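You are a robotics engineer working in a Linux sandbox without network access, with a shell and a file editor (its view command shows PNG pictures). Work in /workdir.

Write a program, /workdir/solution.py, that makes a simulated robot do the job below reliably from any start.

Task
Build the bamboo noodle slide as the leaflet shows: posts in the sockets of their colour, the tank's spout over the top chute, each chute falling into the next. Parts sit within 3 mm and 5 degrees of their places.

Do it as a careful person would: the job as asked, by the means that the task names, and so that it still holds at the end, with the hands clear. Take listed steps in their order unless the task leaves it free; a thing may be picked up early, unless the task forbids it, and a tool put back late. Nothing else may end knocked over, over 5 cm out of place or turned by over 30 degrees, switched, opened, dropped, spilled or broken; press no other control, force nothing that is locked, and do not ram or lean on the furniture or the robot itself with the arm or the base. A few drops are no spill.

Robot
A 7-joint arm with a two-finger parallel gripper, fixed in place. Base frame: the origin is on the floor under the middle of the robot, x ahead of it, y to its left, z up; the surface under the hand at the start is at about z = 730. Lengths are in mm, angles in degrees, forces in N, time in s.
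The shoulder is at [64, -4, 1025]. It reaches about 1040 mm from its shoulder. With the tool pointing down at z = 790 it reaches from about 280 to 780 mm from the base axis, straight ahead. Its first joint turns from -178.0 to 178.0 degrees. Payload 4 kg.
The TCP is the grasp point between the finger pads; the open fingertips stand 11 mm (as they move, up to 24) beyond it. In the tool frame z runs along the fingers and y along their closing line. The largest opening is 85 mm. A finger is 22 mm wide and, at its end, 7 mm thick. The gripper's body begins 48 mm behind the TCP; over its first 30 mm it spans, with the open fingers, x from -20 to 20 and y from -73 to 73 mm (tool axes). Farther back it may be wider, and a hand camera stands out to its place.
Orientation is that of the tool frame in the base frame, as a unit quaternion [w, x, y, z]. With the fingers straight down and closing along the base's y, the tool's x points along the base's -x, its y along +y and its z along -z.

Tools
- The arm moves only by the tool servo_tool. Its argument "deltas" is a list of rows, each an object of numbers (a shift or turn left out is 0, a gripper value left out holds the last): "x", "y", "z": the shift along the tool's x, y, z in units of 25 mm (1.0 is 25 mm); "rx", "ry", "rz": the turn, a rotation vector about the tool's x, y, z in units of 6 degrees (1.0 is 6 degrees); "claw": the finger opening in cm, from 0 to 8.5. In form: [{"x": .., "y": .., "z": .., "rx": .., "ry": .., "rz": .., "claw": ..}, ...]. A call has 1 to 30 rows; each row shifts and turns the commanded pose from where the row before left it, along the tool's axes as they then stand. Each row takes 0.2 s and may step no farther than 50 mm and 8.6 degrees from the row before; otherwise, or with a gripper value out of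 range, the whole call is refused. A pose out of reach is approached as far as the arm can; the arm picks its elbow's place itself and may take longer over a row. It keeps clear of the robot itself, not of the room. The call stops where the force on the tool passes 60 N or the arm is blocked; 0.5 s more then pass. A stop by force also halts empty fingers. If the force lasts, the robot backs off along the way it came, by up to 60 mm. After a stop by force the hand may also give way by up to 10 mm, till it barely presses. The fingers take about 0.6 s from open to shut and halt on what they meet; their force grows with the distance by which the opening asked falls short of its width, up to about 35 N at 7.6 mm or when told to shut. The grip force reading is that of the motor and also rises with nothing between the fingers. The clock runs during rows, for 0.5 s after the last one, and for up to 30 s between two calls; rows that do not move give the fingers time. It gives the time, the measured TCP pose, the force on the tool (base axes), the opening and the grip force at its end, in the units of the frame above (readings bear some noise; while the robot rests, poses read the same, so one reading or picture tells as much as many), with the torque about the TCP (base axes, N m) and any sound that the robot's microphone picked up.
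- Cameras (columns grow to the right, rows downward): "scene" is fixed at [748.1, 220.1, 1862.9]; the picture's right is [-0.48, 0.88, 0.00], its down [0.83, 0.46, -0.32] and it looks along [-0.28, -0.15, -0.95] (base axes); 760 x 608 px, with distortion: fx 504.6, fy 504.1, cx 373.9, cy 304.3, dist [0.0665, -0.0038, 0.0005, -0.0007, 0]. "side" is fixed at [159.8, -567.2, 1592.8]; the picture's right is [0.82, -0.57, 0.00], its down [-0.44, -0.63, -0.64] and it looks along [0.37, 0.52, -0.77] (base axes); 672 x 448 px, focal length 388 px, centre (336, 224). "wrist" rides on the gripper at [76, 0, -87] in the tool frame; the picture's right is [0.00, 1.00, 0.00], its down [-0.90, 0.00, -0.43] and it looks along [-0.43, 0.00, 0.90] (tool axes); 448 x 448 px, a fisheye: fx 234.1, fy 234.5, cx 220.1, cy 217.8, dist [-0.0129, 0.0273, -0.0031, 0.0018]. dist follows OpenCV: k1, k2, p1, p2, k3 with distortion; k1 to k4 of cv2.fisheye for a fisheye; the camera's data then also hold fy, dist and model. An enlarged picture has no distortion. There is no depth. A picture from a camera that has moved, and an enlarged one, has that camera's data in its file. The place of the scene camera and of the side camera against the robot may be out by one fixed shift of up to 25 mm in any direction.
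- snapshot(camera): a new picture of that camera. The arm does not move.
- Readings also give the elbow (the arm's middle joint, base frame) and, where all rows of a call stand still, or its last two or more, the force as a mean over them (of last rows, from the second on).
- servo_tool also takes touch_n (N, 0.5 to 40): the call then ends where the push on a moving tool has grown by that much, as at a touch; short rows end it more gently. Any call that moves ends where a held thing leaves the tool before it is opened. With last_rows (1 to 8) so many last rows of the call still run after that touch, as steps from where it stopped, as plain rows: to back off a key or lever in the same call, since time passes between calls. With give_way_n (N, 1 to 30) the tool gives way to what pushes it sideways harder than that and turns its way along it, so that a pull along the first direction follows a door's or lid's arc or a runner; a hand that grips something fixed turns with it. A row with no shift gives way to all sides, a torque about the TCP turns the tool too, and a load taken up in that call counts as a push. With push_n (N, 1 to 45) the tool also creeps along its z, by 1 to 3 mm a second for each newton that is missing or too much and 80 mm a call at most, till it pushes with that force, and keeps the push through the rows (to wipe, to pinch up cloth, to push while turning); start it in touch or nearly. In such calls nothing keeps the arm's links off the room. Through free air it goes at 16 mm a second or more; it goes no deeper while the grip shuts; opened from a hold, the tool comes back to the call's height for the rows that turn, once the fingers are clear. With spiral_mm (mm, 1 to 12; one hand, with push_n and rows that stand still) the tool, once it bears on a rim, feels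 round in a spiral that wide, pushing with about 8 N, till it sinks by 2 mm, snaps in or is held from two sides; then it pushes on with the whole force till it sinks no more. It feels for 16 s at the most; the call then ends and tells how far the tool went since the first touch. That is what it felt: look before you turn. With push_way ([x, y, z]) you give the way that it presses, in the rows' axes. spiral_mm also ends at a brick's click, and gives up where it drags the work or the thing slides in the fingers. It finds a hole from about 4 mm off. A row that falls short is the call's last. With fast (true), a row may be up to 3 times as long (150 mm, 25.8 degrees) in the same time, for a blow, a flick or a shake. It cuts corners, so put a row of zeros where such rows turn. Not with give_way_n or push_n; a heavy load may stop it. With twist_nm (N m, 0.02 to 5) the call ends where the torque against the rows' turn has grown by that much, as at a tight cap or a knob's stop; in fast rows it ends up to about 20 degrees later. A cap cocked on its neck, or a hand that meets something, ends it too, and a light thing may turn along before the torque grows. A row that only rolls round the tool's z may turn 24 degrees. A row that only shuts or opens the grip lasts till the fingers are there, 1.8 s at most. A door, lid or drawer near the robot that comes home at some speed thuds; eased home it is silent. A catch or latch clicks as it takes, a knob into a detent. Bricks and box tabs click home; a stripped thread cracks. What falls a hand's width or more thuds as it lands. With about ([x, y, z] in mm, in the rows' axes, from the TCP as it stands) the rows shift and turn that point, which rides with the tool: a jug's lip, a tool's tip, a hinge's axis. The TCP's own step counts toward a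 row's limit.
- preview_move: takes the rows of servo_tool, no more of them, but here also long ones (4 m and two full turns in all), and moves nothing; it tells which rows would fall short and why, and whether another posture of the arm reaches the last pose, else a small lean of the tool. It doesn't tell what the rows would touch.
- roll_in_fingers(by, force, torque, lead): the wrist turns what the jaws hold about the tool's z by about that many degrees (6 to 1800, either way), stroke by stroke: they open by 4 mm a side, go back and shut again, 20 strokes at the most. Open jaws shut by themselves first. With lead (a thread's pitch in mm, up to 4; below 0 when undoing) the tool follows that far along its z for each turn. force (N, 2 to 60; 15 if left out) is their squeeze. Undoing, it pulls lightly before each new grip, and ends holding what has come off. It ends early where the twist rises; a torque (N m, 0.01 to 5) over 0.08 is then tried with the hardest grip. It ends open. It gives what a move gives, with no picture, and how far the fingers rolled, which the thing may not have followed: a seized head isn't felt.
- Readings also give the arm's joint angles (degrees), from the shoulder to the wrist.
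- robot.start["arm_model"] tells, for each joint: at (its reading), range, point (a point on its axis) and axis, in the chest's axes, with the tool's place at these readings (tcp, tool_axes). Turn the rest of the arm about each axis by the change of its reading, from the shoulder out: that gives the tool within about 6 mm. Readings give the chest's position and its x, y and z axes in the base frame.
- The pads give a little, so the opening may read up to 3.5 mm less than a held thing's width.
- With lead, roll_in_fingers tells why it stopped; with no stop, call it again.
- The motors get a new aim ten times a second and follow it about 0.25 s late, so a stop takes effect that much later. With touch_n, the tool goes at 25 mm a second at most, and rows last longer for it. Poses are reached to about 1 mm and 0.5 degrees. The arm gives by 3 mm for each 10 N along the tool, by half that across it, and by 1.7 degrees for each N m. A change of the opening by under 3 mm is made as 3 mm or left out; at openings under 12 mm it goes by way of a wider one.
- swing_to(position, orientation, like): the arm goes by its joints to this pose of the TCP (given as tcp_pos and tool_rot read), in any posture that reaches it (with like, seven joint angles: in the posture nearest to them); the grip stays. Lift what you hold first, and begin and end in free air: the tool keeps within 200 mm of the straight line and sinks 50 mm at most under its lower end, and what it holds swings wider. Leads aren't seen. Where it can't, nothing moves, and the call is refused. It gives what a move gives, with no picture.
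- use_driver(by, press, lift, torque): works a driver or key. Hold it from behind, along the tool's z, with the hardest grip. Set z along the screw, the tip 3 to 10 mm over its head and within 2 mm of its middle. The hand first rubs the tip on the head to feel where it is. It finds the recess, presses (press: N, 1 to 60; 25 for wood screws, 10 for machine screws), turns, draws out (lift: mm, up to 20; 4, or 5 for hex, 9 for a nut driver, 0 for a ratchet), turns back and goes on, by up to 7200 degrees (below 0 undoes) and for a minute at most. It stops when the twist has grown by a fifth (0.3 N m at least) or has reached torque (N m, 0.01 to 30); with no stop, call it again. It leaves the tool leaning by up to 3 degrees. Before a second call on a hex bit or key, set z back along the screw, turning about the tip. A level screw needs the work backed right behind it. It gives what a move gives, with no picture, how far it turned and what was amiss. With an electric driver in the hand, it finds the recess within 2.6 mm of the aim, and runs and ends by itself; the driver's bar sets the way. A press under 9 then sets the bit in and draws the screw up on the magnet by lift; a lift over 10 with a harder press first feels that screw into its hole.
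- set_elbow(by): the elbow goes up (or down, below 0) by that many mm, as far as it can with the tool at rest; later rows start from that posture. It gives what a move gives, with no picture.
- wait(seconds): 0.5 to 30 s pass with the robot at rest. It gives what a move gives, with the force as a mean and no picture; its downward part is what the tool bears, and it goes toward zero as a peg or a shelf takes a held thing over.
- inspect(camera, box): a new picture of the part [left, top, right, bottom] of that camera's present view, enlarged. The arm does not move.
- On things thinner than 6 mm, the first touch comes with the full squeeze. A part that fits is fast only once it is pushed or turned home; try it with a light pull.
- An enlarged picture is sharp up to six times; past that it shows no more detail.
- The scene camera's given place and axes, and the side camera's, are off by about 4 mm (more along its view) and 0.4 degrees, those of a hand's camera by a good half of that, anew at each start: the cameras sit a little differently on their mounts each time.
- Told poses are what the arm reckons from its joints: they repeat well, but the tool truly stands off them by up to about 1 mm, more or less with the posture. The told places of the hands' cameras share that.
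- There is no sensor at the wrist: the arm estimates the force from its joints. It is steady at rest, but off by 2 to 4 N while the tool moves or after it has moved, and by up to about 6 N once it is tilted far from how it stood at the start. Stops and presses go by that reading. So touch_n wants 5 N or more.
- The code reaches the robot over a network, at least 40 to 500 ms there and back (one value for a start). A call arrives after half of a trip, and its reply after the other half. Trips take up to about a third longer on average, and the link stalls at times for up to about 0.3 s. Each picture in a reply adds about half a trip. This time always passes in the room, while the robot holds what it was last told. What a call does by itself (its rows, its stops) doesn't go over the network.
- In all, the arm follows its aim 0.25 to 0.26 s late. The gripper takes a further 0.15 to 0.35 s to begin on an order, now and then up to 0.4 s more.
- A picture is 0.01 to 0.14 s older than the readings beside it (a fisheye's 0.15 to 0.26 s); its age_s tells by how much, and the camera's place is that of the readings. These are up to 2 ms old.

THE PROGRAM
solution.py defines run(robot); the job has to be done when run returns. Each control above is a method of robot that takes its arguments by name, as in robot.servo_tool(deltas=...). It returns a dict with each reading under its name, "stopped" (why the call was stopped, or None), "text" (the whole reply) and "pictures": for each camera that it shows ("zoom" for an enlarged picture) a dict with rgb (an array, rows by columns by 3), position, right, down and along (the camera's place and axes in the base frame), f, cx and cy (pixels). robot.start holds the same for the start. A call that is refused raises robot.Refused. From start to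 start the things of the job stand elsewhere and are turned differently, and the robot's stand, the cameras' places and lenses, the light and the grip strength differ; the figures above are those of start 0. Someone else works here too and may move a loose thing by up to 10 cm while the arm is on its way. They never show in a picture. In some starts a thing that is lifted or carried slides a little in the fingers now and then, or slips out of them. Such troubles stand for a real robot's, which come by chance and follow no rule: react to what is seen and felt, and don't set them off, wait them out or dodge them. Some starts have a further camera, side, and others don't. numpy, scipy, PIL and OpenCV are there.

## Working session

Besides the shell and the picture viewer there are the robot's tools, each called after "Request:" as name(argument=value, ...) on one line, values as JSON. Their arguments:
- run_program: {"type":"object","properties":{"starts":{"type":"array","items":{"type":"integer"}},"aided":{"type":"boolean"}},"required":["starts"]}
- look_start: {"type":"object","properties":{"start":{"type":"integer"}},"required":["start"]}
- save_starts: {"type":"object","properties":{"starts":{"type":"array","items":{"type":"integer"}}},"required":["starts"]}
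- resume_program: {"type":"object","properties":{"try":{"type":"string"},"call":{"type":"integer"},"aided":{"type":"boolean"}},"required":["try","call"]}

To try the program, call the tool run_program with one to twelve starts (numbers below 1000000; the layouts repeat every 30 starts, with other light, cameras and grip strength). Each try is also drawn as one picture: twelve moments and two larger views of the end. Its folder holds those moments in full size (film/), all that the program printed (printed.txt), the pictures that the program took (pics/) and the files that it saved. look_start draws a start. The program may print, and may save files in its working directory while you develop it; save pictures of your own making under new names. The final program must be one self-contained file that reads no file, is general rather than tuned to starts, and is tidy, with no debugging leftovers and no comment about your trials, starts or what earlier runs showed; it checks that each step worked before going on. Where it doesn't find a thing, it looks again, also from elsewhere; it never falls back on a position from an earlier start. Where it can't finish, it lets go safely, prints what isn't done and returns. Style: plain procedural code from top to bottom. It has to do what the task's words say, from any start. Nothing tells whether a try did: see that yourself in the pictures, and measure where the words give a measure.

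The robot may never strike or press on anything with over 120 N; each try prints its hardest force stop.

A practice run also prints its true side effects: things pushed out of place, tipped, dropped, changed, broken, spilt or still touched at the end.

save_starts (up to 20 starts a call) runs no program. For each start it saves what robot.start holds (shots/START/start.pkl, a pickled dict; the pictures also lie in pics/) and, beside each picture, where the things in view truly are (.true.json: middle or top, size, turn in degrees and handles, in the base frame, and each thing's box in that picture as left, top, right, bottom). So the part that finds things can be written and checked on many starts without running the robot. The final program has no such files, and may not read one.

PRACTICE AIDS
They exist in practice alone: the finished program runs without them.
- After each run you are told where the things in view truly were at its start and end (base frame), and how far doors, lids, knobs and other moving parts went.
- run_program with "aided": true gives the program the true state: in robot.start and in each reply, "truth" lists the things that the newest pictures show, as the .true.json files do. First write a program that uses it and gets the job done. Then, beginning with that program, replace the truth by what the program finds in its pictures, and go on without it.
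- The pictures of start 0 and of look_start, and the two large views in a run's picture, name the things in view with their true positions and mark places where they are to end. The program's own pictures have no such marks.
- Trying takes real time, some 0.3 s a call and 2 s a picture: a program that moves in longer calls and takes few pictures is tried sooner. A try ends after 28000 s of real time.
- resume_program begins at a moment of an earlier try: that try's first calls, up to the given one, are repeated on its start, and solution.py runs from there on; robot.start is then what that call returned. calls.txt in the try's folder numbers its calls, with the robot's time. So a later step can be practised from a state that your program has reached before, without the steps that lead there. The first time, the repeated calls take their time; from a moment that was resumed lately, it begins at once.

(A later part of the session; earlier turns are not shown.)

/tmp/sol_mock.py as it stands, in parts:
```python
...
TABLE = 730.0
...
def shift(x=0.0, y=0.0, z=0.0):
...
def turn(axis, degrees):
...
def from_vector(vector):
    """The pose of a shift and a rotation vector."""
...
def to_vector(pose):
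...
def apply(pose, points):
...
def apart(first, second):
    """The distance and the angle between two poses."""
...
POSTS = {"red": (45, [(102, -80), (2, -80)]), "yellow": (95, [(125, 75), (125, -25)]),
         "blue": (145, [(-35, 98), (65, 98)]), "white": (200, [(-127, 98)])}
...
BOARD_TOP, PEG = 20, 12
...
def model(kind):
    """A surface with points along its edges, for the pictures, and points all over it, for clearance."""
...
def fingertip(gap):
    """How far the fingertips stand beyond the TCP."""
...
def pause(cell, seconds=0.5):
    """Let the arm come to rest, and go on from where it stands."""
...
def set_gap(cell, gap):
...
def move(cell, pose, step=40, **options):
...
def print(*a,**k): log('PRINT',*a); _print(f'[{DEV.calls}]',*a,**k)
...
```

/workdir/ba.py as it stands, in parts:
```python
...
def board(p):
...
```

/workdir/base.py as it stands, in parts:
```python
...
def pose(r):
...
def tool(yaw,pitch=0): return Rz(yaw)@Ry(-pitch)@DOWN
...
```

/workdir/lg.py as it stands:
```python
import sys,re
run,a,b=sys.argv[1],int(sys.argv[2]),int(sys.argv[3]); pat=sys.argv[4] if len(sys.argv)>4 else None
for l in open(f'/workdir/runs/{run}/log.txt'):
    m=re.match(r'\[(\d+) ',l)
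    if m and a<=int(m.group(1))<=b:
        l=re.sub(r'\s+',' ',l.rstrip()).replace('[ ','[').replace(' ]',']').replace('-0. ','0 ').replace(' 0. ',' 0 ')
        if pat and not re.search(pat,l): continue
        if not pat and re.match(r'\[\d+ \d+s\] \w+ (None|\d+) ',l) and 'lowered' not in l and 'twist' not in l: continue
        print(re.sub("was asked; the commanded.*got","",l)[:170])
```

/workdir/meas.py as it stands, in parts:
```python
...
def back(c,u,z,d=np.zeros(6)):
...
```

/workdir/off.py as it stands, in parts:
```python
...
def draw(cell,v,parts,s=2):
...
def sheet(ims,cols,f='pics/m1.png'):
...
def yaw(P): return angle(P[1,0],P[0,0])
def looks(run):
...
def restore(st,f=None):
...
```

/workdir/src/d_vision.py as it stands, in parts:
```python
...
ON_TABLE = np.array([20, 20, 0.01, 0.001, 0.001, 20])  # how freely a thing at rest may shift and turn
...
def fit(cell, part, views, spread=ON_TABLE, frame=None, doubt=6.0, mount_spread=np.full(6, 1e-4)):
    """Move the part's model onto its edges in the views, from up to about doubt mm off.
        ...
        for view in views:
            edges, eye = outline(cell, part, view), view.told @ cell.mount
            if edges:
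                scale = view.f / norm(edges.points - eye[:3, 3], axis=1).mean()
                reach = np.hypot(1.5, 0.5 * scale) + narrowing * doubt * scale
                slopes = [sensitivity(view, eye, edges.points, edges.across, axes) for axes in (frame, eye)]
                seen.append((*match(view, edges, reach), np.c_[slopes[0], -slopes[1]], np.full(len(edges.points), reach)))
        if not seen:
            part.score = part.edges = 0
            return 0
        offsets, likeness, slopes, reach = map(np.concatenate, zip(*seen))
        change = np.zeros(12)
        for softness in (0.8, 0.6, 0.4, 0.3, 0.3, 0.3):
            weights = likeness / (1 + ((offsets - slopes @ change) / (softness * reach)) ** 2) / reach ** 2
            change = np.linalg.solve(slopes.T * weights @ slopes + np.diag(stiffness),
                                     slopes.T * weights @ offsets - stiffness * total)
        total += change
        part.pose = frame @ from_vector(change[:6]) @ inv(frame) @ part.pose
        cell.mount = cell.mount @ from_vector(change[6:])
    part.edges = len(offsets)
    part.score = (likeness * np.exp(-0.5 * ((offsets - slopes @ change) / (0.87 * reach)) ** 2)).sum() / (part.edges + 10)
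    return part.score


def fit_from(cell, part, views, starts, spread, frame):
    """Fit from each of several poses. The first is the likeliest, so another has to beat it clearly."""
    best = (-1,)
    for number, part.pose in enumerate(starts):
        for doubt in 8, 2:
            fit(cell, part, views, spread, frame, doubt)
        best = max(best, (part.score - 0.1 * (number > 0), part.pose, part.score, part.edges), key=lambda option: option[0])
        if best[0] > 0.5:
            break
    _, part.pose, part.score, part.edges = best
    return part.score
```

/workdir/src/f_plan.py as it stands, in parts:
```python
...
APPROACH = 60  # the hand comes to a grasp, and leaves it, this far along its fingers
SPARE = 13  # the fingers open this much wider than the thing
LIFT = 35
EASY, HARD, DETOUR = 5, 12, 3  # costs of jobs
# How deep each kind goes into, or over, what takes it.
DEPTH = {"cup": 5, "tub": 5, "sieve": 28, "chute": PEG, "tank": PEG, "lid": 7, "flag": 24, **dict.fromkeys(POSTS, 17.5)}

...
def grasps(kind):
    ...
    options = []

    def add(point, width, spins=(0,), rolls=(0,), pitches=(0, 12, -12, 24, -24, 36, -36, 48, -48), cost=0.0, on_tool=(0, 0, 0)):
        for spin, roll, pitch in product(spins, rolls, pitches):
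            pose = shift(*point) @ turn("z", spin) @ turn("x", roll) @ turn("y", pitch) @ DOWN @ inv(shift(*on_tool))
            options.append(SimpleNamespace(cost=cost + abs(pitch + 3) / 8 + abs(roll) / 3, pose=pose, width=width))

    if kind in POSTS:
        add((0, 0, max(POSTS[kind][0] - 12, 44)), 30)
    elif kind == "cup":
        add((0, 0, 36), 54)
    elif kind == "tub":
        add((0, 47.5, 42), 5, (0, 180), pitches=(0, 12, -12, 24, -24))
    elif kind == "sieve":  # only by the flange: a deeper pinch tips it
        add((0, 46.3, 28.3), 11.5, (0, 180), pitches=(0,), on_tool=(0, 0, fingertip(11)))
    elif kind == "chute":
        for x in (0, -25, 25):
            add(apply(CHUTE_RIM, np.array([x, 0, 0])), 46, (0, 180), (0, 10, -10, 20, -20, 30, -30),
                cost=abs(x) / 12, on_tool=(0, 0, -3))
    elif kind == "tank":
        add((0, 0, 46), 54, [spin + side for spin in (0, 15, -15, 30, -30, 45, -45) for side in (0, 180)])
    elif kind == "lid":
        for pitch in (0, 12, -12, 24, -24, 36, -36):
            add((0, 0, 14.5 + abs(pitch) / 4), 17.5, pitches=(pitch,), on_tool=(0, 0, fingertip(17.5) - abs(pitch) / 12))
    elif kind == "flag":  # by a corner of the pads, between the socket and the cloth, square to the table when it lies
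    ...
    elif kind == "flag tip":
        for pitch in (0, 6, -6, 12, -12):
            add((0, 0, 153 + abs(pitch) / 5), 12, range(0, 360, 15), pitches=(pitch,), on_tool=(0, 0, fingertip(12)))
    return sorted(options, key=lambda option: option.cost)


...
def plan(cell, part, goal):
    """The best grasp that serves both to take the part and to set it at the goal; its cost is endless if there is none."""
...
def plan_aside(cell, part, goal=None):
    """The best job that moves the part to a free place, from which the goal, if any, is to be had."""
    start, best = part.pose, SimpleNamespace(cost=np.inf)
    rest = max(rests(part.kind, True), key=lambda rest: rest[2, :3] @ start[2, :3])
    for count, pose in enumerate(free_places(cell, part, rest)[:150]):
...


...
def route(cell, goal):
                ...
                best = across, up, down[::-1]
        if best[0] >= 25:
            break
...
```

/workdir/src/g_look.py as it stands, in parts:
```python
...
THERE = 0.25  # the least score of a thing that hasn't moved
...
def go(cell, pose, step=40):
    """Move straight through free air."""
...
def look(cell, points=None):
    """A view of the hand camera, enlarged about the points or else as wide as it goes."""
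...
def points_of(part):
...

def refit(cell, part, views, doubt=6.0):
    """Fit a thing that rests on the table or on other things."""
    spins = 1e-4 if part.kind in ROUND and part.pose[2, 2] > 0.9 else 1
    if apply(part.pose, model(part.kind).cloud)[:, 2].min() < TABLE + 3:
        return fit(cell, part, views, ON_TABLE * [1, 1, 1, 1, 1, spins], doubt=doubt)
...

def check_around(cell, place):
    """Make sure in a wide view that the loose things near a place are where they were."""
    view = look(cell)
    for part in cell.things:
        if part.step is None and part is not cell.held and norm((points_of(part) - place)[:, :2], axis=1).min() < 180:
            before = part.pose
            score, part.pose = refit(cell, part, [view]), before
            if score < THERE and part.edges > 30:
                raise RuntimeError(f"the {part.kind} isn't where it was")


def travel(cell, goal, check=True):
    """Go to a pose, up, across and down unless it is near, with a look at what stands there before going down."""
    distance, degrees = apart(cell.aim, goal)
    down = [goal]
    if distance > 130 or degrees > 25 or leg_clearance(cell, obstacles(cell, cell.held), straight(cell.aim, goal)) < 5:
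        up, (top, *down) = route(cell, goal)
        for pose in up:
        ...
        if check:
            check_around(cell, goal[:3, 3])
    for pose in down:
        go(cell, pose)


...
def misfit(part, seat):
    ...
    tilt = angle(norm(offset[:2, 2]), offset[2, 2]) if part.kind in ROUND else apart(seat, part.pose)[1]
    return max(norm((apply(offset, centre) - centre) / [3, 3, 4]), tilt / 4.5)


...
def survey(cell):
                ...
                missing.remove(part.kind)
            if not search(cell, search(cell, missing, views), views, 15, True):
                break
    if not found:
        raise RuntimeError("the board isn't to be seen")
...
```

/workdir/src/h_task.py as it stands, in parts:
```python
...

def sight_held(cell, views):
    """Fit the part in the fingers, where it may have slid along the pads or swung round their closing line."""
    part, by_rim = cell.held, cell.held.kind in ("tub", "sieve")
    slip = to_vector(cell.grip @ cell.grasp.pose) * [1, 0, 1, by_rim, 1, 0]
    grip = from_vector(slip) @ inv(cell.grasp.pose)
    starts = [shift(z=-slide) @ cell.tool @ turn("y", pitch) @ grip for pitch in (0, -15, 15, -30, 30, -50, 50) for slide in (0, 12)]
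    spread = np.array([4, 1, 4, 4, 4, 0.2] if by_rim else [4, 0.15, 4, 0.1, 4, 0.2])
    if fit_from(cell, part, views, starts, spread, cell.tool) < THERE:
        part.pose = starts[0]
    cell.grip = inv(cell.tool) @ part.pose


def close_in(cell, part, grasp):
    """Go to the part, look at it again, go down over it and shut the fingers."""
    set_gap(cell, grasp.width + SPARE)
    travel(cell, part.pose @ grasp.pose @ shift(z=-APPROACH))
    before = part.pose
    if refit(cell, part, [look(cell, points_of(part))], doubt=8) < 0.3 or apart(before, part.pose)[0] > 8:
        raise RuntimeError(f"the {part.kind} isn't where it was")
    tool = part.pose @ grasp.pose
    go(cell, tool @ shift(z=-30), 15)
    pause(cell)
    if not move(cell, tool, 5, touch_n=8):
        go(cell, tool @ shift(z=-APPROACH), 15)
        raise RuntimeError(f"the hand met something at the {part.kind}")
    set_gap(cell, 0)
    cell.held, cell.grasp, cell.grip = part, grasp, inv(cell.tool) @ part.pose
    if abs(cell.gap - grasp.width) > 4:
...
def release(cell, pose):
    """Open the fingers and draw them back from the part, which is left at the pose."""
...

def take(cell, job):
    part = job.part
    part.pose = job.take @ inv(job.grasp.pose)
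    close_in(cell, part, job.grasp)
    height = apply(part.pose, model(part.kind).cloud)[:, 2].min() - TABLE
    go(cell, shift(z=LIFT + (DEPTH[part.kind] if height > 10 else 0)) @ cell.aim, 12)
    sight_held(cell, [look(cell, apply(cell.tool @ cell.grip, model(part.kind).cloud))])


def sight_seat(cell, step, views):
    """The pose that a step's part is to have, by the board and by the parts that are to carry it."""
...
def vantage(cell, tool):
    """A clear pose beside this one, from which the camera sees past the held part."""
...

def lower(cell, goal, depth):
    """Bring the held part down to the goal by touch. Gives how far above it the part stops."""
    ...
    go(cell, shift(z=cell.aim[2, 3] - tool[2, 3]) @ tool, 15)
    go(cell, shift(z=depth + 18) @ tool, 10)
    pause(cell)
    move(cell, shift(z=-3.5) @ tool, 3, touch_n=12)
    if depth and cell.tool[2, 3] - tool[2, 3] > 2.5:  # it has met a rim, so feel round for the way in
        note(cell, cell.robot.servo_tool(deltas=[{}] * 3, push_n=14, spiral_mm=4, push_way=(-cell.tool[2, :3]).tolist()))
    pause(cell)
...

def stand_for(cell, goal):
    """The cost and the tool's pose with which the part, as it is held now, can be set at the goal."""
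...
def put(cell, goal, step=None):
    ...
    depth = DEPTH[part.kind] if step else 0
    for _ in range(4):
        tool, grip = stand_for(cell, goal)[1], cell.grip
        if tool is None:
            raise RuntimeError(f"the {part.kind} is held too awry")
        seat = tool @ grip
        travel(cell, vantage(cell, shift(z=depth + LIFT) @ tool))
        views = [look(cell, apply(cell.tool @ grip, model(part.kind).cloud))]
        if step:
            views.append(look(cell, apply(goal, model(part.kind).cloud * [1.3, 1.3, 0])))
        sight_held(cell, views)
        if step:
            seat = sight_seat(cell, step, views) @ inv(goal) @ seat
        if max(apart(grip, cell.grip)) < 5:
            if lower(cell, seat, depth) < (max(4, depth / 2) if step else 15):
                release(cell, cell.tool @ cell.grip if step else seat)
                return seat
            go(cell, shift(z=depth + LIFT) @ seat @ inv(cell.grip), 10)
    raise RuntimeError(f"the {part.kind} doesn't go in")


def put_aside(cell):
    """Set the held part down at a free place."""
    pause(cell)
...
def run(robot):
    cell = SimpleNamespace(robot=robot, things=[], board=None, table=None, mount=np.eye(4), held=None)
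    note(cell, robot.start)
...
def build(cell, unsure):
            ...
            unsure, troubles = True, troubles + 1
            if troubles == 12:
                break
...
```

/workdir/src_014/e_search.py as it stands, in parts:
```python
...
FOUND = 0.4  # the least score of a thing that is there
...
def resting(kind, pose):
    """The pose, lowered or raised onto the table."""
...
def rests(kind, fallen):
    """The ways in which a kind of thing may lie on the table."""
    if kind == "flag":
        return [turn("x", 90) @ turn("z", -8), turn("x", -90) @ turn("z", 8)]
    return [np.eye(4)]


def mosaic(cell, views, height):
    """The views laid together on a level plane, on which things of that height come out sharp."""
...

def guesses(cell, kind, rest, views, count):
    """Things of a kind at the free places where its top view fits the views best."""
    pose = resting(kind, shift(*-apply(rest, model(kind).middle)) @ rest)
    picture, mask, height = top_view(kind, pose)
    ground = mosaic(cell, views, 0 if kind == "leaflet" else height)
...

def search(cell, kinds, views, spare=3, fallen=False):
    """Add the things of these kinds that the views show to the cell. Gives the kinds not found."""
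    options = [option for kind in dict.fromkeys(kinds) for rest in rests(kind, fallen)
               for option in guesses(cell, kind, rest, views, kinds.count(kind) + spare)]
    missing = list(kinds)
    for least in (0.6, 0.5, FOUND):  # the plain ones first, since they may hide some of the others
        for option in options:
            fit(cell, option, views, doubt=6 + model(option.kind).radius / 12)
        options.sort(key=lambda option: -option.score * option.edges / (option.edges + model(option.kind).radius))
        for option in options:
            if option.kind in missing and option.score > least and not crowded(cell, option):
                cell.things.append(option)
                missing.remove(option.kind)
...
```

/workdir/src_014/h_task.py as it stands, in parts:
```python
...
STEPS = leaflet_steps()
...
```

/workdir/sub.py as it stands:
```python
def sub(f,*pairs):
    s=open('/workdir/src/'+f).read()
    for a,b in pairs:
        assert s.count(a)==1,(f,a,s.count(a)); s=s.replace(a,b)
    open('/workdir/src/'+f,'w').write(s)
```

View /workdir/pics/m1.png

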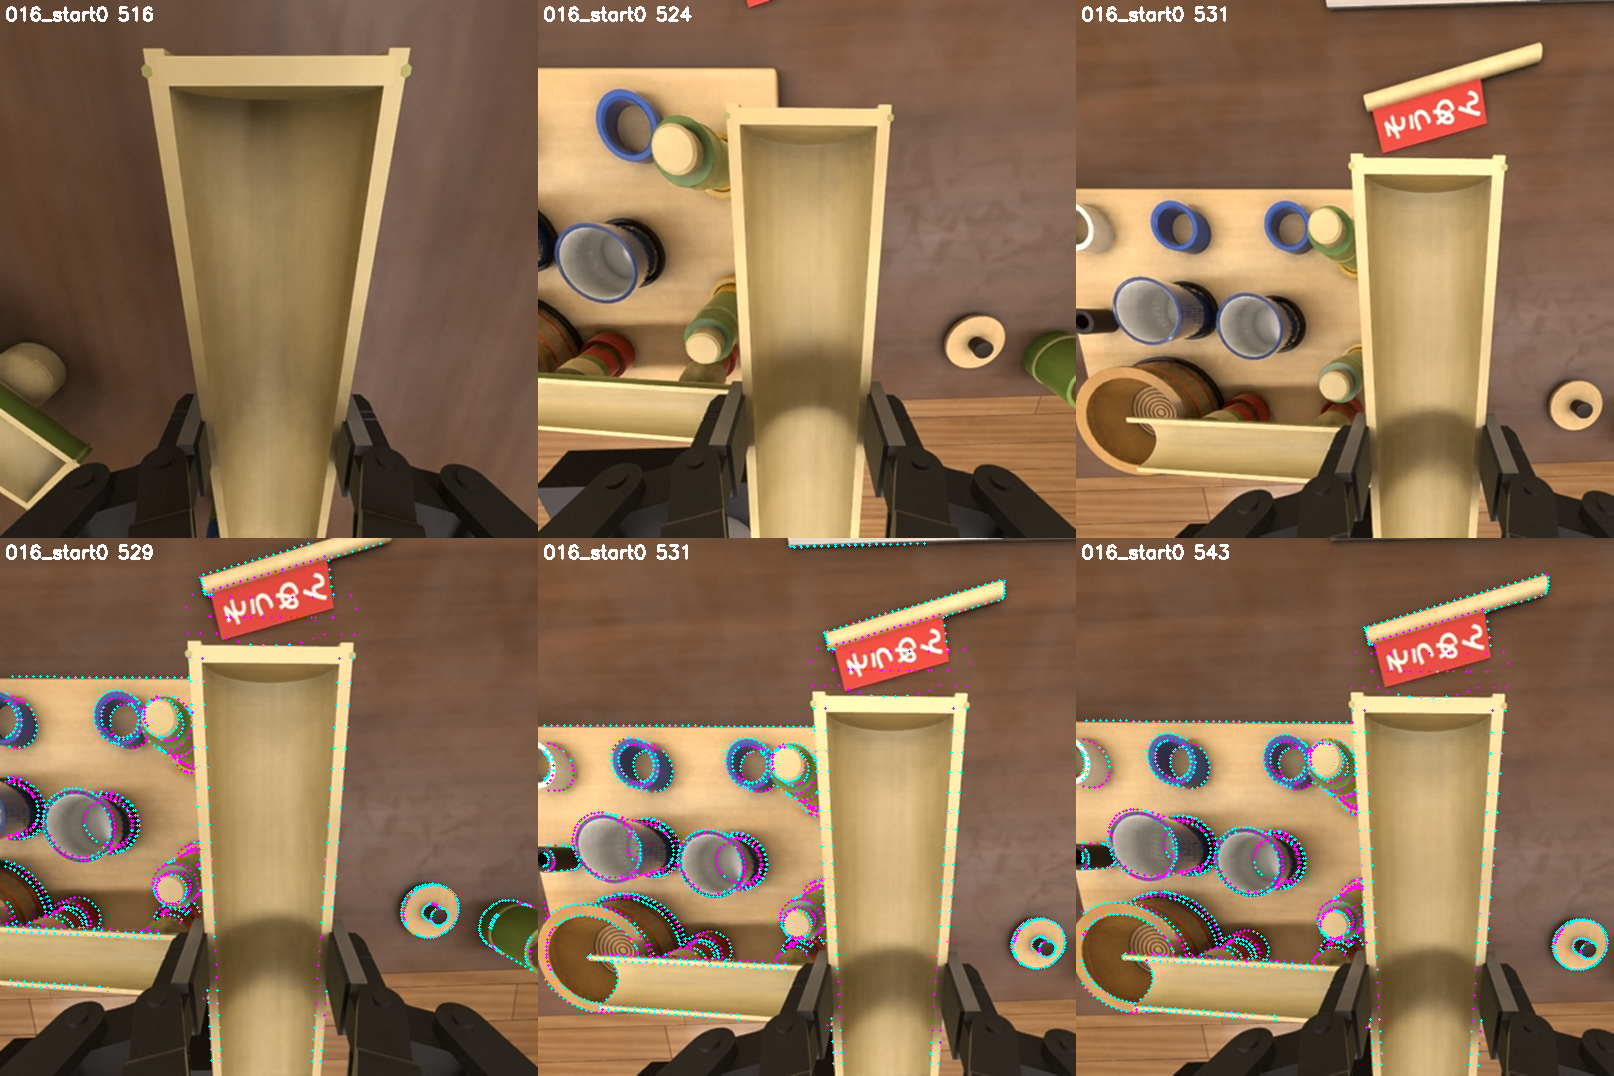

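```bash
cd /workdir; python - <<'E'
from sub import sub
sub('d_vision.py',("""    part.edges = len(offsets)
    part.score = (likeness * np.exp(-0.5 * ((offsets - slopes @ change) / (0.87 * reach)) ** 2)).sum() / (part.edges + 10)
    return part.score
""","""    found = likeness * np.exp(-0.5 * ((offsets - slopes @ change) / (0.87 * reach)) ** 2)
    slopes = slopes / reach[:, None]
    leverage = (slopes @ inv(slopes.T @ slopes + np.diag(stiffness)) * slopes).sum(1)
    part.edges, part.score = len(found), found.sum() / (len(found) + 10)
    part.support = found @ leverage / leverage.sum()
    return part.score
"""),("part.score = part.edges = 0","part.score = part.support = part.edges = 0"))
E
cat > t_held.py <<'E'
from off import *
L=looks('016_start0')
for st,f in L:
    if st['calls'] in (516,521,524,731,738,830,340,107,175,240):
        cell,v=restore(st,f); part=cell.held
        grip=inv(cell.grasp.pose); out=[]
        by_rim=part.kind in('tub','sieve')
        t=time.time()
        for slide,x,pitch in product((0,15,30),(0,-12,12),(0,-15,15)):
            part.pose=shift(z=-slide)@cell.tool@shift(x)@turn('y',pitch)@grip
            for d in (8,2): fit(cell,part,[v],np.array([4,1,4,4,4,.2] if by_rim else [4,0.15,4,0.1,4,0.2]),cell.tool,d)
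            s=to_vector(inv(cell.tool)@part.pose@cell.grasp.pose)
            out.append((part.score+part.support,f"{part.score:.2f}/{part.support:.2f}:{s[0]:.0f},{s[2]:.0f},{s[4]:.0f}",s))
        res=[]
        for o in sorted(out,key=lambda o:-o[0]):
            if all(norm(o[2]-r[2])>4 for r in res): res.append(o)
        print(st['calls'],part.kind,'first',out[0][1],'|',' '.join(o[1] for o in res[:5]),round(time.time()-t,2))
E
python t_held.py
```

```text
107 cup first 0.48/0.54:1,0,0 | 0.48/0.54:1,0,0 0.29/0.28:-5,3,3 0.28/0.27:-10,5,9 0.26/0.27:-2,-0,9 0.24/0.25:-9,8,-4 1.13
175 tub first 0.60/0.63:-0,1,0 | 0.60/0.63:-0,1,0 0.45/0.46:2,4,-3 0.32/0.33:0,9,-3 0.30/0.30:10,2,-16 0.26/0.27:8,16,-20 1.22
240 sieve first 0.76/0.83:1,0,0 | 0.76/0.83:0,1,0 0.46/0.43:-2,9,6 0.45/0.41:3,-5,-5 0.42/0.37:6,-7,-11 0.27/0.29:-13,-4,12 1.07
340 red first 0.38/0.44:-3,2,0 | 0.38/0.44:-3,2,0 0.36/0.40:-6,5,2 0.33/0.35:-10,11,5 0.27/0.24:-12,15,9 0.21/0.27:-5,12,-5 1.12
516 chute first 0.66/0.72:1,-1,-1 | 0.67/0.73:1,-1,-0 0.61/0.64:-10,0,-0 0.61/0.59:8,-2,-1 0.43/0.52:-16,0,-1 0.38/0.41:1,-6,-6 1.24
521 chute first 0.31/0.19:4,7,-7 | 0.78/0.78:-1,12,-14 0.66/0.66:-14,10,-14 0.67/0.60:-10,11,-14 0.64/0.48:10,14,-14 0.34/0.28:-12,7,-8 2.33
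524 chute first 0.24/0.22:-1,3,0 | 0.80/0.85:-0,13,-14 0.69/0.68:8,14,-14 0.67/0.69:-10,11,-14 0.64/0.67:-16,10,-14 0.37/0.41:-2,19,-7 2.05
731 blue first 0.19/0.17:2,3,3 | 0.68/0.71:2,31,-0 0.48/0.48:5,25,-1 0.30/0.31:5,33,-2 0.28/0.26:1,15,2 0.26/0.25:-6,28,5 1.31
738 blue first 0.16/0.18:1,1,5 | 0.51/0.59:2,31,-0 0.25/0.31:8,28,15 0.23/0.32:-1,32,-10 0.27/0.27:8,20,-2 0.23/0.28:4,32,15 2.33
830 blue first 0.09/0.09:2,2,3 | 0.22/0.23:3,16,4 0.19/0.21:0,33,-0 0.20/0.19:11,2,-13 0.19/0.19:9,19,-14 0.18/0.19:3,28,-10 1.24
```

```bash
cd /workdir; grep -n -i "flag" src_014/b_models.py src_014/f_plan.py | head; python lg.py 014_start0 918 1102 'twist|gripped|flag|stop' | cut -c1-160; python - <<'E'
from off import *
L=looks('014_start0')
ims=[]
for st,f in L:
    if st['calls']>950 and st['calls']<1070:
        cell,v=restore(st,f); fl=[p for p in cell.things if p.kind=='flag']
        if fl and norm(fl[0].pose[:2,3]-cell.tool[:2,3])<40: 
            r=inv(fl[0].pose)@cell.tool; print(st['calls'],r[:3,3],round(yaw(r)),cell.gap); ims.append(draw(cell,v,[],1.0))
sheet(ims[:6],3)
E
```

```text
src_014/b_models.py:12:CUP_RINGS, TUB_RING, FLAG_SOCKET = [(-45, 25), (40, 12)], (-79, -75), (-130, 15)
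src_014/b_models.py:46:    return faces + lathe([(12, 0, "black"), (12, 24, "black"), (6.5, 24, "black"), (6.5, 0)], shift(*FLAG_SOCKET, BOARD_TOP))
src_014/b_models.py:95:    if kind == "flag":
src_014/f_plan.py:8:DEPTH = {"cup": 5, "tub": 5, "sieve": 28, "chute": PEG, "tank": PEG, "lid": 6, "flag": 24, **dict.fromkeys(POSTS, 17.5)}
src_014/f_plan.py:38:    elif kind == "flag":  # by a corner of the pads, between the socket and the cloth, square to the table when it lies
src_014/f_plan.py:42:    elif kind == "flag tip":
src_014/f_plan.py:94:    if kind == "flag" and pose[2, 2] > 0.9:  # it can be turned once it stands in its socket
src_014/f_plan.py:180:def plan_twist(cell, flag, degrees):
src_014/f_plan.py:181:    """A grasp on the standing flag's tip with which it can be turned by as much of the angle as possible."""
src_014/f_plan.py:182:    points = obstacles(cell, flag)
[918 1352s] ==== STEP 16 flag real 1340
[918 1352s] take flag [668.5 -244.14 735.94] cost 7.5 tilt 45 joints [2. 61. 84. 66. 50. -131.] goal [452.49 182.41 750.]
[922 1362s] fit flag 0.83 n98 d [0.91 1.81 0 0. 0 -0.2] at [669.15 -242.45 735.94]
[925 1365s] fit flag 0.81 n54 d [1.17 3.8 0 0 0. -0.16] at [669.46 -240.44 735.94]
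[929 1371s] gripped 12.0 off [-0.29 -0.23 0.48 -0.29 0.15 -0.07] j3 7.7
[932 1374s] fit flag 0.59 n15 d [0.04 -0.2 0.39 0.05 0.1 -0.15] at [668.81 -240.06 771.72]
[932 1374s] fit flag 0.59 n15 d [-0.01 0.03 0.34 0.21 0.05 -0.02] at [668.78 -240.05 771.76]
[939 1392s] fit flag 0.32 n15 d [0.13 -0.08 -0.29 -0.41 0.26 -0.22] at [448.65 106.99 808.53]
[939 1392s] fit flag 0.37 n15 d [0.03 -0.02 -0.15 -0.47 0.04 -0.19] at [448.59 106.36 808.49]
[939 1392s] fit flag 0.14 n13 d [0.16 -0.12 -1.49 0.45 0.84 -0.14] at [458.37 99.56 813.87]
[939 1392s] fit flag 0.13 n13 d [0.04 -0.01 -0.29 0 0.29 -0.13] at [457.96 99.55 813.56]
[939 1392s] fit flag 0.29 n19 d [-1.13 0.9 -4.38 1.29 1.84 -0.03] at [433.86 119.59 802.11]
[939 1392s] fit flag 0.30 n19 d [0.02 -0.02 -0.03 0.13 0.43 -0.02] at [433.32 119.76 802.32]
[939 1392s] fit flag 0.11 n9 d [0.23 -0.19 -1.36 0.71 0.9 -0.03] at [467.26 92.66 823.66]
[939 1392s] fit flag 0.10 n9 d [0.04 -0.03 -0.2 0.09 0.12 -0.01] at [467.14 92.74 823.37]
[939 1392s] fit flag 0.31 n19 d [-0.05 -0.01 0.89 -0.48 -0.25 -0.04] at [425.96 125.98 806.84]
[939 1392s] fit flag 0.32 n19 d [-0.3 0.19 0.17 -0.36 -0.12 -0.03] at [425.81 125.77 806.84]
[939 1392s] fit flag 0.05 n4 d [0.46 -0.4 -1.66 1.15 1.38 0.05] at [475.3 86.31 839.65]
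[939 1392s] fit flag 0.04 n4 d [0.06 -0.05 -0.25 0.18 0.21 0.01] at [475.17 86.43 839.12]
[939 1392s] fit flag 0.22 n29 d [2.05 -1.67 5.63 -0.83 -0.81 0.04] at [413.82 136.08 817.69]
[939 1392s] fit flag 0.22 n29 d [-0.15 0.11 0.48 -0.5 -0.5 0.01] at [414.11 135.73 817.44]
[939 1392s] fit flag 0.07 n19 d [0.18 -0.21 -0.06 -0.29 0.1 -0.13] at [448.95 107. 796.7]
[939 1392s] fit flag 0.14 n19 d [0.14 -0.22 0.06 -0.47 0.14 -0.22] at [448.85 106.18 796.88]
[939 1392s] fit flag 0.45 n17 d [-0.03 0 -0.13 -0.28 0.54 -0.34] at [458.51 98.68 803.55]
[939 1392s] fit flag 0.49 n17 d [-0.18 0.13 0.29 0.03 0.3 -0.11] at [457.88 98.84 803.81]
[944 1398s] fit flag 0.60 n17 d [-0.33 0.1 2.11 -0.04 -0.48 0.03] at [518.04 220.32 811.15]
[944 1398s] fit flag 0.59 n16 d [-0.55 0.23 0.91 0.21 0.36 0.02] at [517. 220.84 812.06]
[952 1412s] fit flag 0.58 n45 d [1.31 2.43 1.53 -2.13 0.2 -0.49] at [451.9 184.2 749.32]
[952 1412s] ==== STEP 16 flag real 1393
[952 1412s] twist 120.1 90.0 tilt 12
[957 1418s] fit flag 0.58 n99 d [2.36 0.14 1.59 0.61 1.15 -1.43] at [452.26 185.44 750.93]
[960 1421s] fit flag 0.56 n90 d [2.38 0.35 2.77 0.12 0.96 -3.8] at [451.85 185.39 752.22]
[964 1427s] gripped 11.5 off [-0.2 -0.33 0.22 0.03 -0.25 -0.02] j3 -0.7
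[969 1435s] fit flag 0.16 n88 d [-0.3 2.4 0.2 -0.64 -0.33 0.58] at [453.17 183.9 752.62]
[969 1435s] PRINT Step 17: the flag doesn't sit right.
[1002 1478s] fit flag 0.67 n153 d [-1.87 0.46 0.08 -1.1 -0.88 -0.62] at [452.4 182.66 753.14]
[1002 1478s] flag None 0.67 [452.4 182.66 753.14] 148 1.0
[1002 1478s] ==== STEP 16 flag real 1444
[1002 1478s] twist 30.2 30.195219208840914 tilt 0
[1007 1490s] fit flag 0.72 n99 d [-0.12 -0.15 -0.18 0.09 0.11 -0.05] at [452.12 182.63 752.91]
[1010 1494s] fit flag 0.55 n82 d [-1.44 1.6 -0.71 0.27 -0.02 0.64] at [451.12 184.81 752.38]
[1014 1500s] gripped 12.0 off [0.15 0.39 -0.25 0 0.3 -0.11] j3 -1.2
[1019 1506s] fit flag 0.17 n83 d [-0.48 0.24 -0.17 -1.22 0.21 -0.98] at [452.06 182.45 751.96]
[1019 1506s] PRINT Step 17: the flag doesn't sit right.
[1052 1547s] fit flag 0.70 n175 d [-3.69 0.79 -1.73 -0.16 -3.21 -0.9] at [452.8 182.73 751.24]
[1052 1547s] flag None 0.7 [452.8 182.73 751.24] 176 1.0
[1052 1547s] ==== STEP 16 flag real 1494
[1052 1547s] twist 2.0 2.0067997210474005 tilt 0
[1057 1558s] fit flag 0.57 n99 d [0.06 0.49 -0.04 0.04 0.26 -0.38] at [452.49 183.15 751.1]
[1060 1562s] fit flag 0.60 n95 d [0.52 1. 0.05 -0.26 0.19 -0.71] at [453.02 183.13 751.23]
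[1064 1568s] gripped 11.5 off [0.18 0.24 -1.17 -0.16 0 -0.15] j3 -1.2
[1069 1573s] fit flag 0.20 n93 d [-0.79 1.99 -0.22 0.32 -0.14 0.04] at [452.98 184.91 750.65]
[1069 1573s] PRINT Step 17: the flag doesn't sit right.
[1102 1612s] fit flag 0.68 n173 d [-2.78 -0.68 -1.01 -1.04 -2.24 -0.75] at [453.29 182.54 750.39]
[1102 1612s] flag None 0.68 [453.29 182.54 750.39] 177 1.0
[1102 1612s] ==== STEP 16 flag real 1542
957 [ 11.28  11.4  272.81] 45 25.5
960 [ 12.97  12.79 238.17] 45 25.5
969 [ 11.9   12.45 235.73] 45 25.2
1007 [ -5.88   2.03 385.23] -30 24.8
1010 [  0.76   0.36 237.59] -30 24.8
1019 [  1.1   -0.94 234.94] -30 25.5
1057 [ -7.66   2.14 387.85] -135 24.5
1060 [  0.62   0.23 237.48] -135 24.5
1069 [  0.78  -0.05 238.27] -135 25.5
```

View /workdir/pics/m1.png

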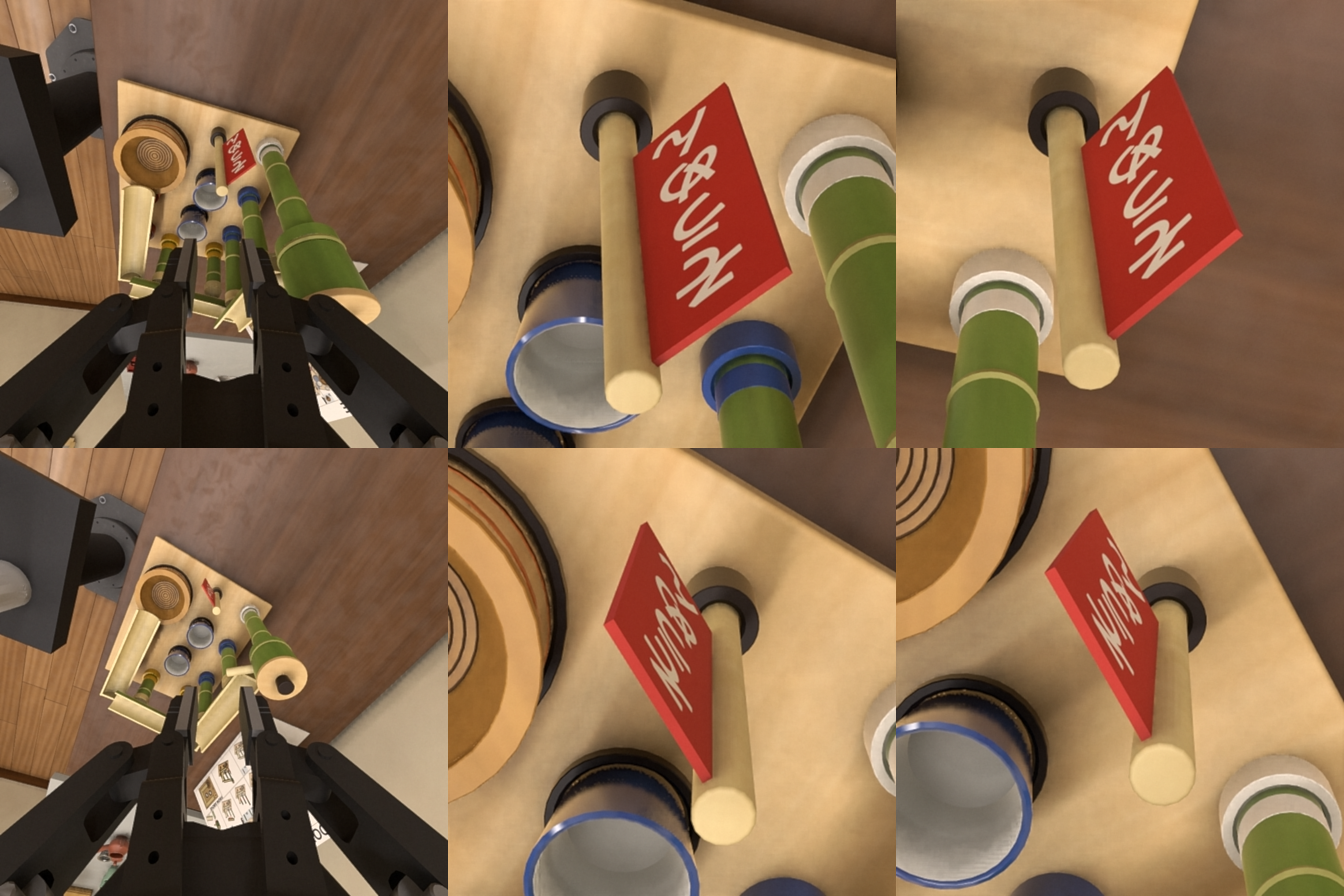

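```bash
cd /workdir; python - <<'E'
from sub import sub
sub('d_vision.py',("""    found = likeness * np.exp(-0.5 * ((offsets - slopes @ change) / (0.87 * reach)) ** 2)
    slopes = slopes / reach[:, None]
    leverage = (slopes @ inv(slopes.T @ slopes + np.diag(stiffness)) * slopes).sum(1)
    part.edges, part.score = len(found), found.sum() / (len(found) + 10)
    part.support = found @ leverage / leverage.sum()
    return part.score
""","""    found = likeness * np.exp(-0.5 * ((offsets - slopes @ change) / (0.87 * reach)) ** 2)
    part.edges, part.score = len(found), found.sum() / (len(found) + 10)
    return part.score
"""),("part.score = part.support = part.edges = 0","part.score = part.edges = 0"),
("""    best = (-1,)
    for number, part.pose in enumerate(starts):
        for doubt in 8, 2:
            fit(cell, part, views, spread, frame, doubt)
        best = max(best, (part.score - 0.1 * (number > 0), part.pose, part.score, part.edges), key=lambda option: option[0])
        if best[0] > 0.5:
            break
    _, part.pose, part.score, part.edges = best
""","""    fits = []
    for part.pose in starts:
        for doubt in 8, 2:
            fit(cell, part, views, spread, frame, doubt)
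        fits.append((part.score * part.edges / (part.edges + 30) - 0.1 * bool(fits), part.pose, part.score, part.edges))
        if fits[0][2] > 0.5 and max(apart(starts[0], fits[0][1])) < 3:
            break
    _, part.pose, part.score, part.edges = max(fits, key=lambda option: option[0])
"""))
sub('e_search.py',("""        return [turn("x", 90) @ turn("z", -8), turn("x", -90) @ turn("z", 8)]
    return [np.eye(4)]
""","""        return [turn("x", 90) @ turn("z", -8), turn("x", -90) @ turn("z", 8)]
    on_side = {"cup": [turn("y", 82.3)], "tank": [turn("y", 90) @ turn("z", roll) for roll in range(70, 300, 31)],
               **dict.fromkeys(POSTS, [turn("y", 90)])}
    return [np.eye(4)] + on_side.get(kind, []) * fallen
"""),
("""def guesses(cell, kind, rest, views, count):
    \"\"\"Things of a kind at the free places where its top view fits the views best.\"\"\"
    pose = resting(kind, shift(*-apply(rest, model(kind).middle)) @ rest)
""","""def guesses(cell, kind, rest, level, views, count):
    \"\"\"Things of a kind at the free places, at a level over the table, where its top view fits the views best.\"\"\"
    pose = shift(z=level) @ resting(kind, shift(*-apply(rest, model(kind).middle)) @ rest)
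"""),
("""    \"\"\"Add the things of these kinds that the views show to the cell. Gives the kinds not found.\"\"\"
    options = [option for kind in dict.fromkeys(kinds) for rest in rests(kind, fallen)
               for option in guesses(cell, kind, rest, views, kinds.count(kind) + spare)]
    missing = list(kinds)
    for least in (0.6, 0.5, FOUND):  # the plain ones first, since they may hide some of the others
        for option in options:
            fit(cell, option, views, doubt=6 + model(option.kind).radius / 12)
""","""    \"\"\"Add the things of these kinds that the views show to the cell. Gives the kinds not found.

    With a level, they are looked for that far over the table, where they may lie askew on other things.
    \"\"\"
    options = [option for kind in dict.fromkeys(kinds) for rest in rests(kind, fallen)
               for option in guesses(cell, kind, rest, level, views, kinds.count(kind) + spare)]
    missing = list(kinds)
    for least in (0.6, 0.5, FOUND):  # the plain ones first, since they may hide some of the others
        for option in options:
            fit(cell, option, views, np.full(6, 10) if level else ON_TABLE, doubt=6 + model(option.kind).radius / 12)
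"""),("def search(cell, kinds, views, spare=3, fallen=False):","def search(cell, kinds, views, spare=3, fallen=False, level=0):"))
sub('f_plan.py',("""        add((0, 0, max(POSTS[kind][0] - 12, 44)), 30)
""","""        shoulder = POSTS[kind][0]
        add((0, 0, max(shoulder - 12, 44)), 30, pitches=(0, 12, -12, 24, -24, 36, -36))
        add((0, 0, min(shoulder - 12, shoulder / 2 + 25)), 30, pitches=STEEP, on_tool=(0, 0, fingertip(30) - 5.5))
"""),
("""        add((0, 0, 36), 54)
""","""        add((0, 0, 36), 54)
        add((0, 0, 36), 54, pitches=STEEP, cost=1, on_tool=(0, 0, 5))
"""),
("(0, 46.3, 28.3), 11.5,","(0, 46.3, 27.7), 11,"),
("""for side in (0, 180)])
""","""for side in (0, 180)])
        add((0, 0, 48), 54, range(0, 360, 15), pitches=STEEP, cost=2, on_tool=(0, 0, 10))
"""),
("""        for pitch in (0, 6, -6, 12, -12):
            add((0, 0, 153 + abs(pitch) / 5), 12, range(0, 360, 15), pitches=(pitch,), on_tool=(0, 0, fingertip(12)))
""","""        for spin, pitch in product(range(0, 360, 15), (0, 6, -6, 12, -12)):
            over_cloth = 20 < spin % 180 < 160
            add((0, 0, 155.3 + abs(pitch) / 5 if over_cloth else 149), 12, (spin,), pitches=(pitch,), cost=2 * over_cloth,
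                on_tool=(0, 0, fingertip(12)))
"""),
("EASY, HARD, DETOUR = 5, 12, 3  # costs of jobs\n","EASY, HARD, DETOUR = 5, 12, 3  # costs of jobs\nSTEEP = (45, -45, 60, -60, 75, -75)  # pitches with which a fallen thing is stood up\n"),
("rest = max(rests(part.kind, True), key=","rest = max(rests(part.kind, False), key="),
("if best[0] >= 25:","if best[0] >= 35:"))
sub('g_look.py',("""def check_around(cell, place):
    \"\"\"Make sure in a wide view that the loose things near a place are where they were.\"\"\"
    view = look(cell)
""","""def sight_held(cell, views):
    \"\"\"Fit the part in the fingers, where it may have slid along the pads or swung round their closing line.

    Tells whether it sits about as it did before.
    \"\"\"
    part, before, by_rim = cell.held, cell.grip, cell.held.kind in ("tub", "sieve")
    slip = to_vector(cell.grip @ cell.grasp.pose) * [1, 0, 1, by_rim, 1, 0]
    grip = from_vector(slip) @ inv(cell.grasp.pose)
    starts = [shift(z=-slide) @ cell.tool @ shift(along) @ turn("y", pitch) @ grip
              for slide, along, pitch in product((0, 12, 24, 36), (0, -12, 12), (0, -15, 15, -30, 30))]
    spread = np.array([4, 1, 4, 4, 4, 0.2] if by_rim else [4, 0.15, 4, 0.1, 4, 0.2])
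    fit_from(cell, part, views, starts, spread, cell.tool)
    if part.score < THERE:
        part.pose = starts[0]
    cell.grip = inv(cell.tool) @ part.pose
    return max(apart(before, cell.grip)) < 5


def unseen(part):
    return part.score < THERE and part.edges > 30


def check_around(cell, view, place):
    \"\"\"Make sure that the loose things near a place are where they were.\"\"\"
"""),
("""            score, part.pose = refit(cell, part, [view]), before
            if score < THERE and part.edges > 30:
""","""            refit(cell, part, [view])
            part.pose = before
            if unseen(part):
"""),
("""    \"\"\"Go to a pose, up, across and down unless it is near, with a look at what stands there before going down.\"\"\"
""","""    \"\"\"Go to a pose, up, across and down unless it is near, with a look at what stands there before going down.

    Tells whether it got there: it stays up if its load has shifted in the fingers.
    \"\"\"
"""),
("""            check_around(cell, goal[:3, 3])
    for pose in down:
        go(cell, pose)
""","""            view, grip = look(cell), cell.grip
            if cell.held and not sight_held(cell, [view]):
                return False
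            cell.grip = grip
            check_around(cell, view, goal[:3, 3])
    for pose in down:
        go(cell, pose)
    return True
"""),
("""    return max(norm((apply(offset, centre) - centre) / [3, 3, 4]), tilt / 4.5)
""","""    most = 1.8 if part.kind == "tub" else 4.5  # a tub with one side on its ring leans but little
    return max(norm((apply(offset, centre) - centre) / [3, 3, 4]), tilt / most)
"""),
("""            if not search(cell, search(cell, missing, views), views, 15, True):
                break
""","""            missing = search(cell, search(cell, missing, views), views, 15, True)
            for level in 8, BOARD_TOP + 5, BOARD_TOP + 25:
                missing = search(cell, [kind for kind in missing if kind in DEPTH], views, 8, True, level)
            if not missing:
                break
"""))
s=open('src/h_task.py').read()
a=s.index('def sight_held'); b=s.index('def close_in')
open('src/h_task.py','w').write(s[:a]+s[b:])
sub('h_task.py',("""    if not move(cell, tool, 5, touch_n=8):
        go(cell, tool @ shift(z=-APPROACH), 15)
        raise RuntimeError(f"the hand met something at the {part.kind}")
    set_gap(cell, 0)
""","""    if not move(cell, tool, 5, touch_n=8) and apart(cell.tool, tool)[0] > 2:
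        go(cell, tool @ shift(z=-APPROACH), 15)
        raise RuntimeError(f"the hand met something at the {part.kind}")
    set_gap(cell, 0)
    for _ in range(2):  # the sieve's wall slopes, so the width tells how deep the pinch is
        deeper = np.clip(grasp.width - cell.gap, -2, 2)
        if part.kind == "sieve" and abs(deeper) > 1.2:
            set_gap(cell, grasp.width + SPARE)
            go(cell, cell.aim @ shift(z=deeper))
            set_gap(cell, 0)
"""),
("""    part = job.part
    part.pose = job.take @ inv(job.grasp.pose)
    close_in(cell, part, job.grasp)
    height = apply(part.pose, model(part.kind).cloud)[:, 2].min() - TABLE
    go(cell, shift(z=LIFT + (DEPTH[part.kind] if height > 10 else 0)) @ cell.aim, 12)
    sight_held(cell, [look(cell, apply(cell.tool @ cell.grip, model(part.kind).cloud))])
""","""    \"\"\"Lift the job's part. If it slides as it is lifted off the table, it is put back.\"\"\"
    part = job.part
    part.pose = job.take @ inv(job.grasp.pose)
    close_in(cell, part, job.grasp)
    start, lying = part.pose, on_table(part)
    go(cell, shift(z=LIFT + (0 if lying else DEPTH[part.kind])) @ cell.aim, 12)
    if (not sight_held(cell, [look_at_held(cell)]) or unseen(part)) and lying:
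        lower(cell, start, 0)
        release(cell, start)
        raise RuntimeError(f"the {part.kind} has slid in the fingers")
"""),
("""    go(cell, shift(z=depth + 18) @ tool, 10)
    pause(cell)
    move(cell, shift(z=-3.5) @ tool, 3, touch_n=12)
    if depth and cell.tool[2, 3] - tool[2, 3] > 2.5:  # it has met a rim, so feel round for the way in
""","""    if move(cell, shift(z=depth + 18) @ tool, 5, touch_n=12):
        pause(cell)
        move(cell, shift(z=-3.5 if depth else -12) @ tool, 3, touch_n=12)
    if depth and 2.5 < cell.tool[2, 3] - tool[2, 3] < depth + 6:  # it has met a rim, so feel round for the way in
"""),
("""    for _ in range(4):
        tool, grip = stand_for(cell, goal)[1], cell.grip
        if tool is None:
            raise RuntimeError(f"the {part.kind} is held too awry")
        seat = tool @ grip
        travel(cell, vantage(cell, shift(z=depth + LIFT) @ tool))
        views = [look(cell, apply(cell.tool @ grip, model(part.kind).cloud))]
        if step:
            views.append(look(cell, apply(goal, model(part.kind).cloud * [1.3, 1.3, 0])))
        sight_held(cell, views)
        if step:
            seat = sight_seat(cell, step, views) @ inv(goal) @ seat
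        if max(apart(grip, cell.grip)) < 5:
            if lower(cell, seat, depth) < (max(4, depth / 2) if step else 15):
                release(cell, cell.tool @ cell.grip if step else seat)
                return seat
            go(cell, shift(z=depth + LIFT) @ seat @ inv(cell.grip), 10)
    raise RuntimeError(f"the {part.kind} doesn't go in")
""","""    for _ in range(4):
        tool = stand_for(cell, goal)[1]
        if tool is None:
            raise RuntimeError(f"the {part.kind} is held too awry")
        seat = tool @ cell.grip
        if not travel(cell, vantage(cell, shift(z=depth + LIFT) @ tool) if step else shift(z=APPROACH) @ tool):
            continue
        views = [look_at_held(cell)]
        if step:
            views.append(look(cell, apply(goal, model(part.kind).cloud * [1.3, 1.3, 0])))
        if not sight_held(cell, views):
            continue
        if step and unseen(part):
            raise RuntimeError(f"the {part.kind} isn't where it was in the fingers")
        if step:
            seat = sight_seat(cell, step, views) @ inv(goal) @ seat
        if lower(cell, seat, depth) < max(4, depth / 2) or not step:
            release(cell, cell.tool @ cell.grip if step else seat)
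            return seat
        go(cell, shift(z=depth + LIFT) @ seat @ inv(cell.grip), 10)
    raise RuntimeError(f"the {part.kind} doesn't go in")
"""),("troubles == 12","troubles == 20"))
# lower before take
s=open('src/h_task.py').read()
a=s.index('def lower'); b=s.index('def stand_for'); low=s[a:b]; s=s[:a]+s[b:]
a=s.index('def take'); s=s[:a]+low+s[a:]
open('src/h_task.py','w').write(s)
sub('g_look.py',("""def refit(cell, part, views, doubt=6.0):""","""def look_at_held(cell):
    \"\"\"A view of the part in the fingers, wide enough to show it if it has slid down.\"\"\"
    points = apply(cell.tool @ cell.grip, model(cell.held.kind).cloud)
    return look(cell, np.vstack([points, points - [0, 0, 15]]))


def on_table(part):
    return points_of(part)[:, 2].min() < TABLE + 3


def refit(cell, part, views, doubt=6.0):"""),("    if apply(part.pose, model(part.kind).cloud)[:, 2].min() < TABLE + 3:","    if on_table(part):"))
sub('h_task.py',("mount=np.eye(4), held=None)","mount=np.eye(4), held=None, grip=None)"))
E
cat > t_fallen.py <<'E'
from off import *
L=looks('016_start0')
S=[(st,f) for st,f in L if 890<st['calls']<957]
print([st['calls'] for st,f in S])
cell=restore(S[-1][0]); views=[restore(st,f)[1] for st,f in S]
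print([(p.kind,p.step) for p in cell.things])
t=time.time(); print(search(cell,['blue'],views[:10],15,True),time.time()-t); p=cell.things[-1]; print(p.kind,p.score,p.edges,p.pose)
goal=cell.board.pose@STEPS[12].pose
t=time.time(); job=plan(cell,p,goal); print(job.cost,time.time()-t)
if job.cost<99: print(job.take, job.grasp.cost)
t=time.time(); job=plan_aside(cell,p,goal); print(job.cost,time.time()-t, job.goal[:3,3], job.take)
cell.things.pop()
for level in 8,25,45:
    t=time.time(); m=search(cell,['blue'],views[:10],8,True,level); print(level,m,time.time()-t)
    if not m: p=cell.things.pop(); print(p.score,p.pose[:3,3],p.pose[:3,2])
for k in 'tank','cup','red','chute':
  for level in 0,25:
    t=time.time(); m=search(cell,[k],views[:10],8,True,level); print(k,level,m,time.time()-t)
    if not m: p=cell.things.pop(); print(p.score,p.pose[:3,3],p.pose[:3,2])
E
python t_fallen.py
```

```text
[897, 900, 903, 906, 909, 912, 915, 918, 921, 924, 928, 931, 934, 937, 940, 944, 947, 950, 953, 956]
[('board', None), ('chute', 9), ('chute', 6), ('lid', None), ('flag', None), ('chute', None), ('sieve', 3), ('tub', 2), ('yellow', 7), ('yellow', 8), ('white', 10), ('red', 4), ('tank', None), ('blue', None), ('leaflet', None), ('cup', 0), ('red', 5), ('cup', 1)]
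[] 8.91635799407959
blue 0.7829754607554976 691 [[  0.    -0.53  -0.85 570.15]
 [ -0.    -0.85   0.53 266.24]
 [ -1.     0.    -0.   745.  ]
 [  0.     0.     0.     1.  ]]
8.041711934404331 0.5773587226867676
[[  0.6   -0.53   0.6  476.45]
 [ -0.37  -0.85  -0.37 324.58]
 [  0.71   0.    -0.71 757.88]
 [  0.     0.     0.     1.  ]] 5.25
8.947299882480173 10.346086978912354 [ 480. -240.  730.] [[  0.6   -0.53   0.6  476.45]
 [ -0.37  -0.85  -0.37 324.58]
 [  0.71   0.    -0.71 757.88]
 [  0.     0.     0.     1.  ]]
8 [] 5.310917377471924
0.7963728036834905 [570.09 266.17 744.31] [-0.85  0.53 -0.01]
25 [] 5.6701250076293945
0.7964278299052765 [570.09 266.16 744.46] [-0.85  0.53 -0.01]
45 [] 5.999671220779419
0.8006079166436748 [570.08 266.16 744.44] [-0.85  0.53 -0.01]
tank 0 ['tank'] 31.88539743423462
tank 25 ['tank'] 31.205337047576904
cup 0 [] 2.8703625202178955
0.5642823091921269 [ 276.34 -688.51  751.12] [-0.99 -0.    0.13]
cup 25 [] 2.6935036182403564
0.5798811436020497 [ 279.08 -661.    777.63] [-1.   0.   0.1]
red 0 ['red'] 4.08011531829834
red 25 ['red'] 3.8869688510894775
chute 0 ['chute'] 4.675429344177246
chute 25 ['chute'] 8.39263129234314
```

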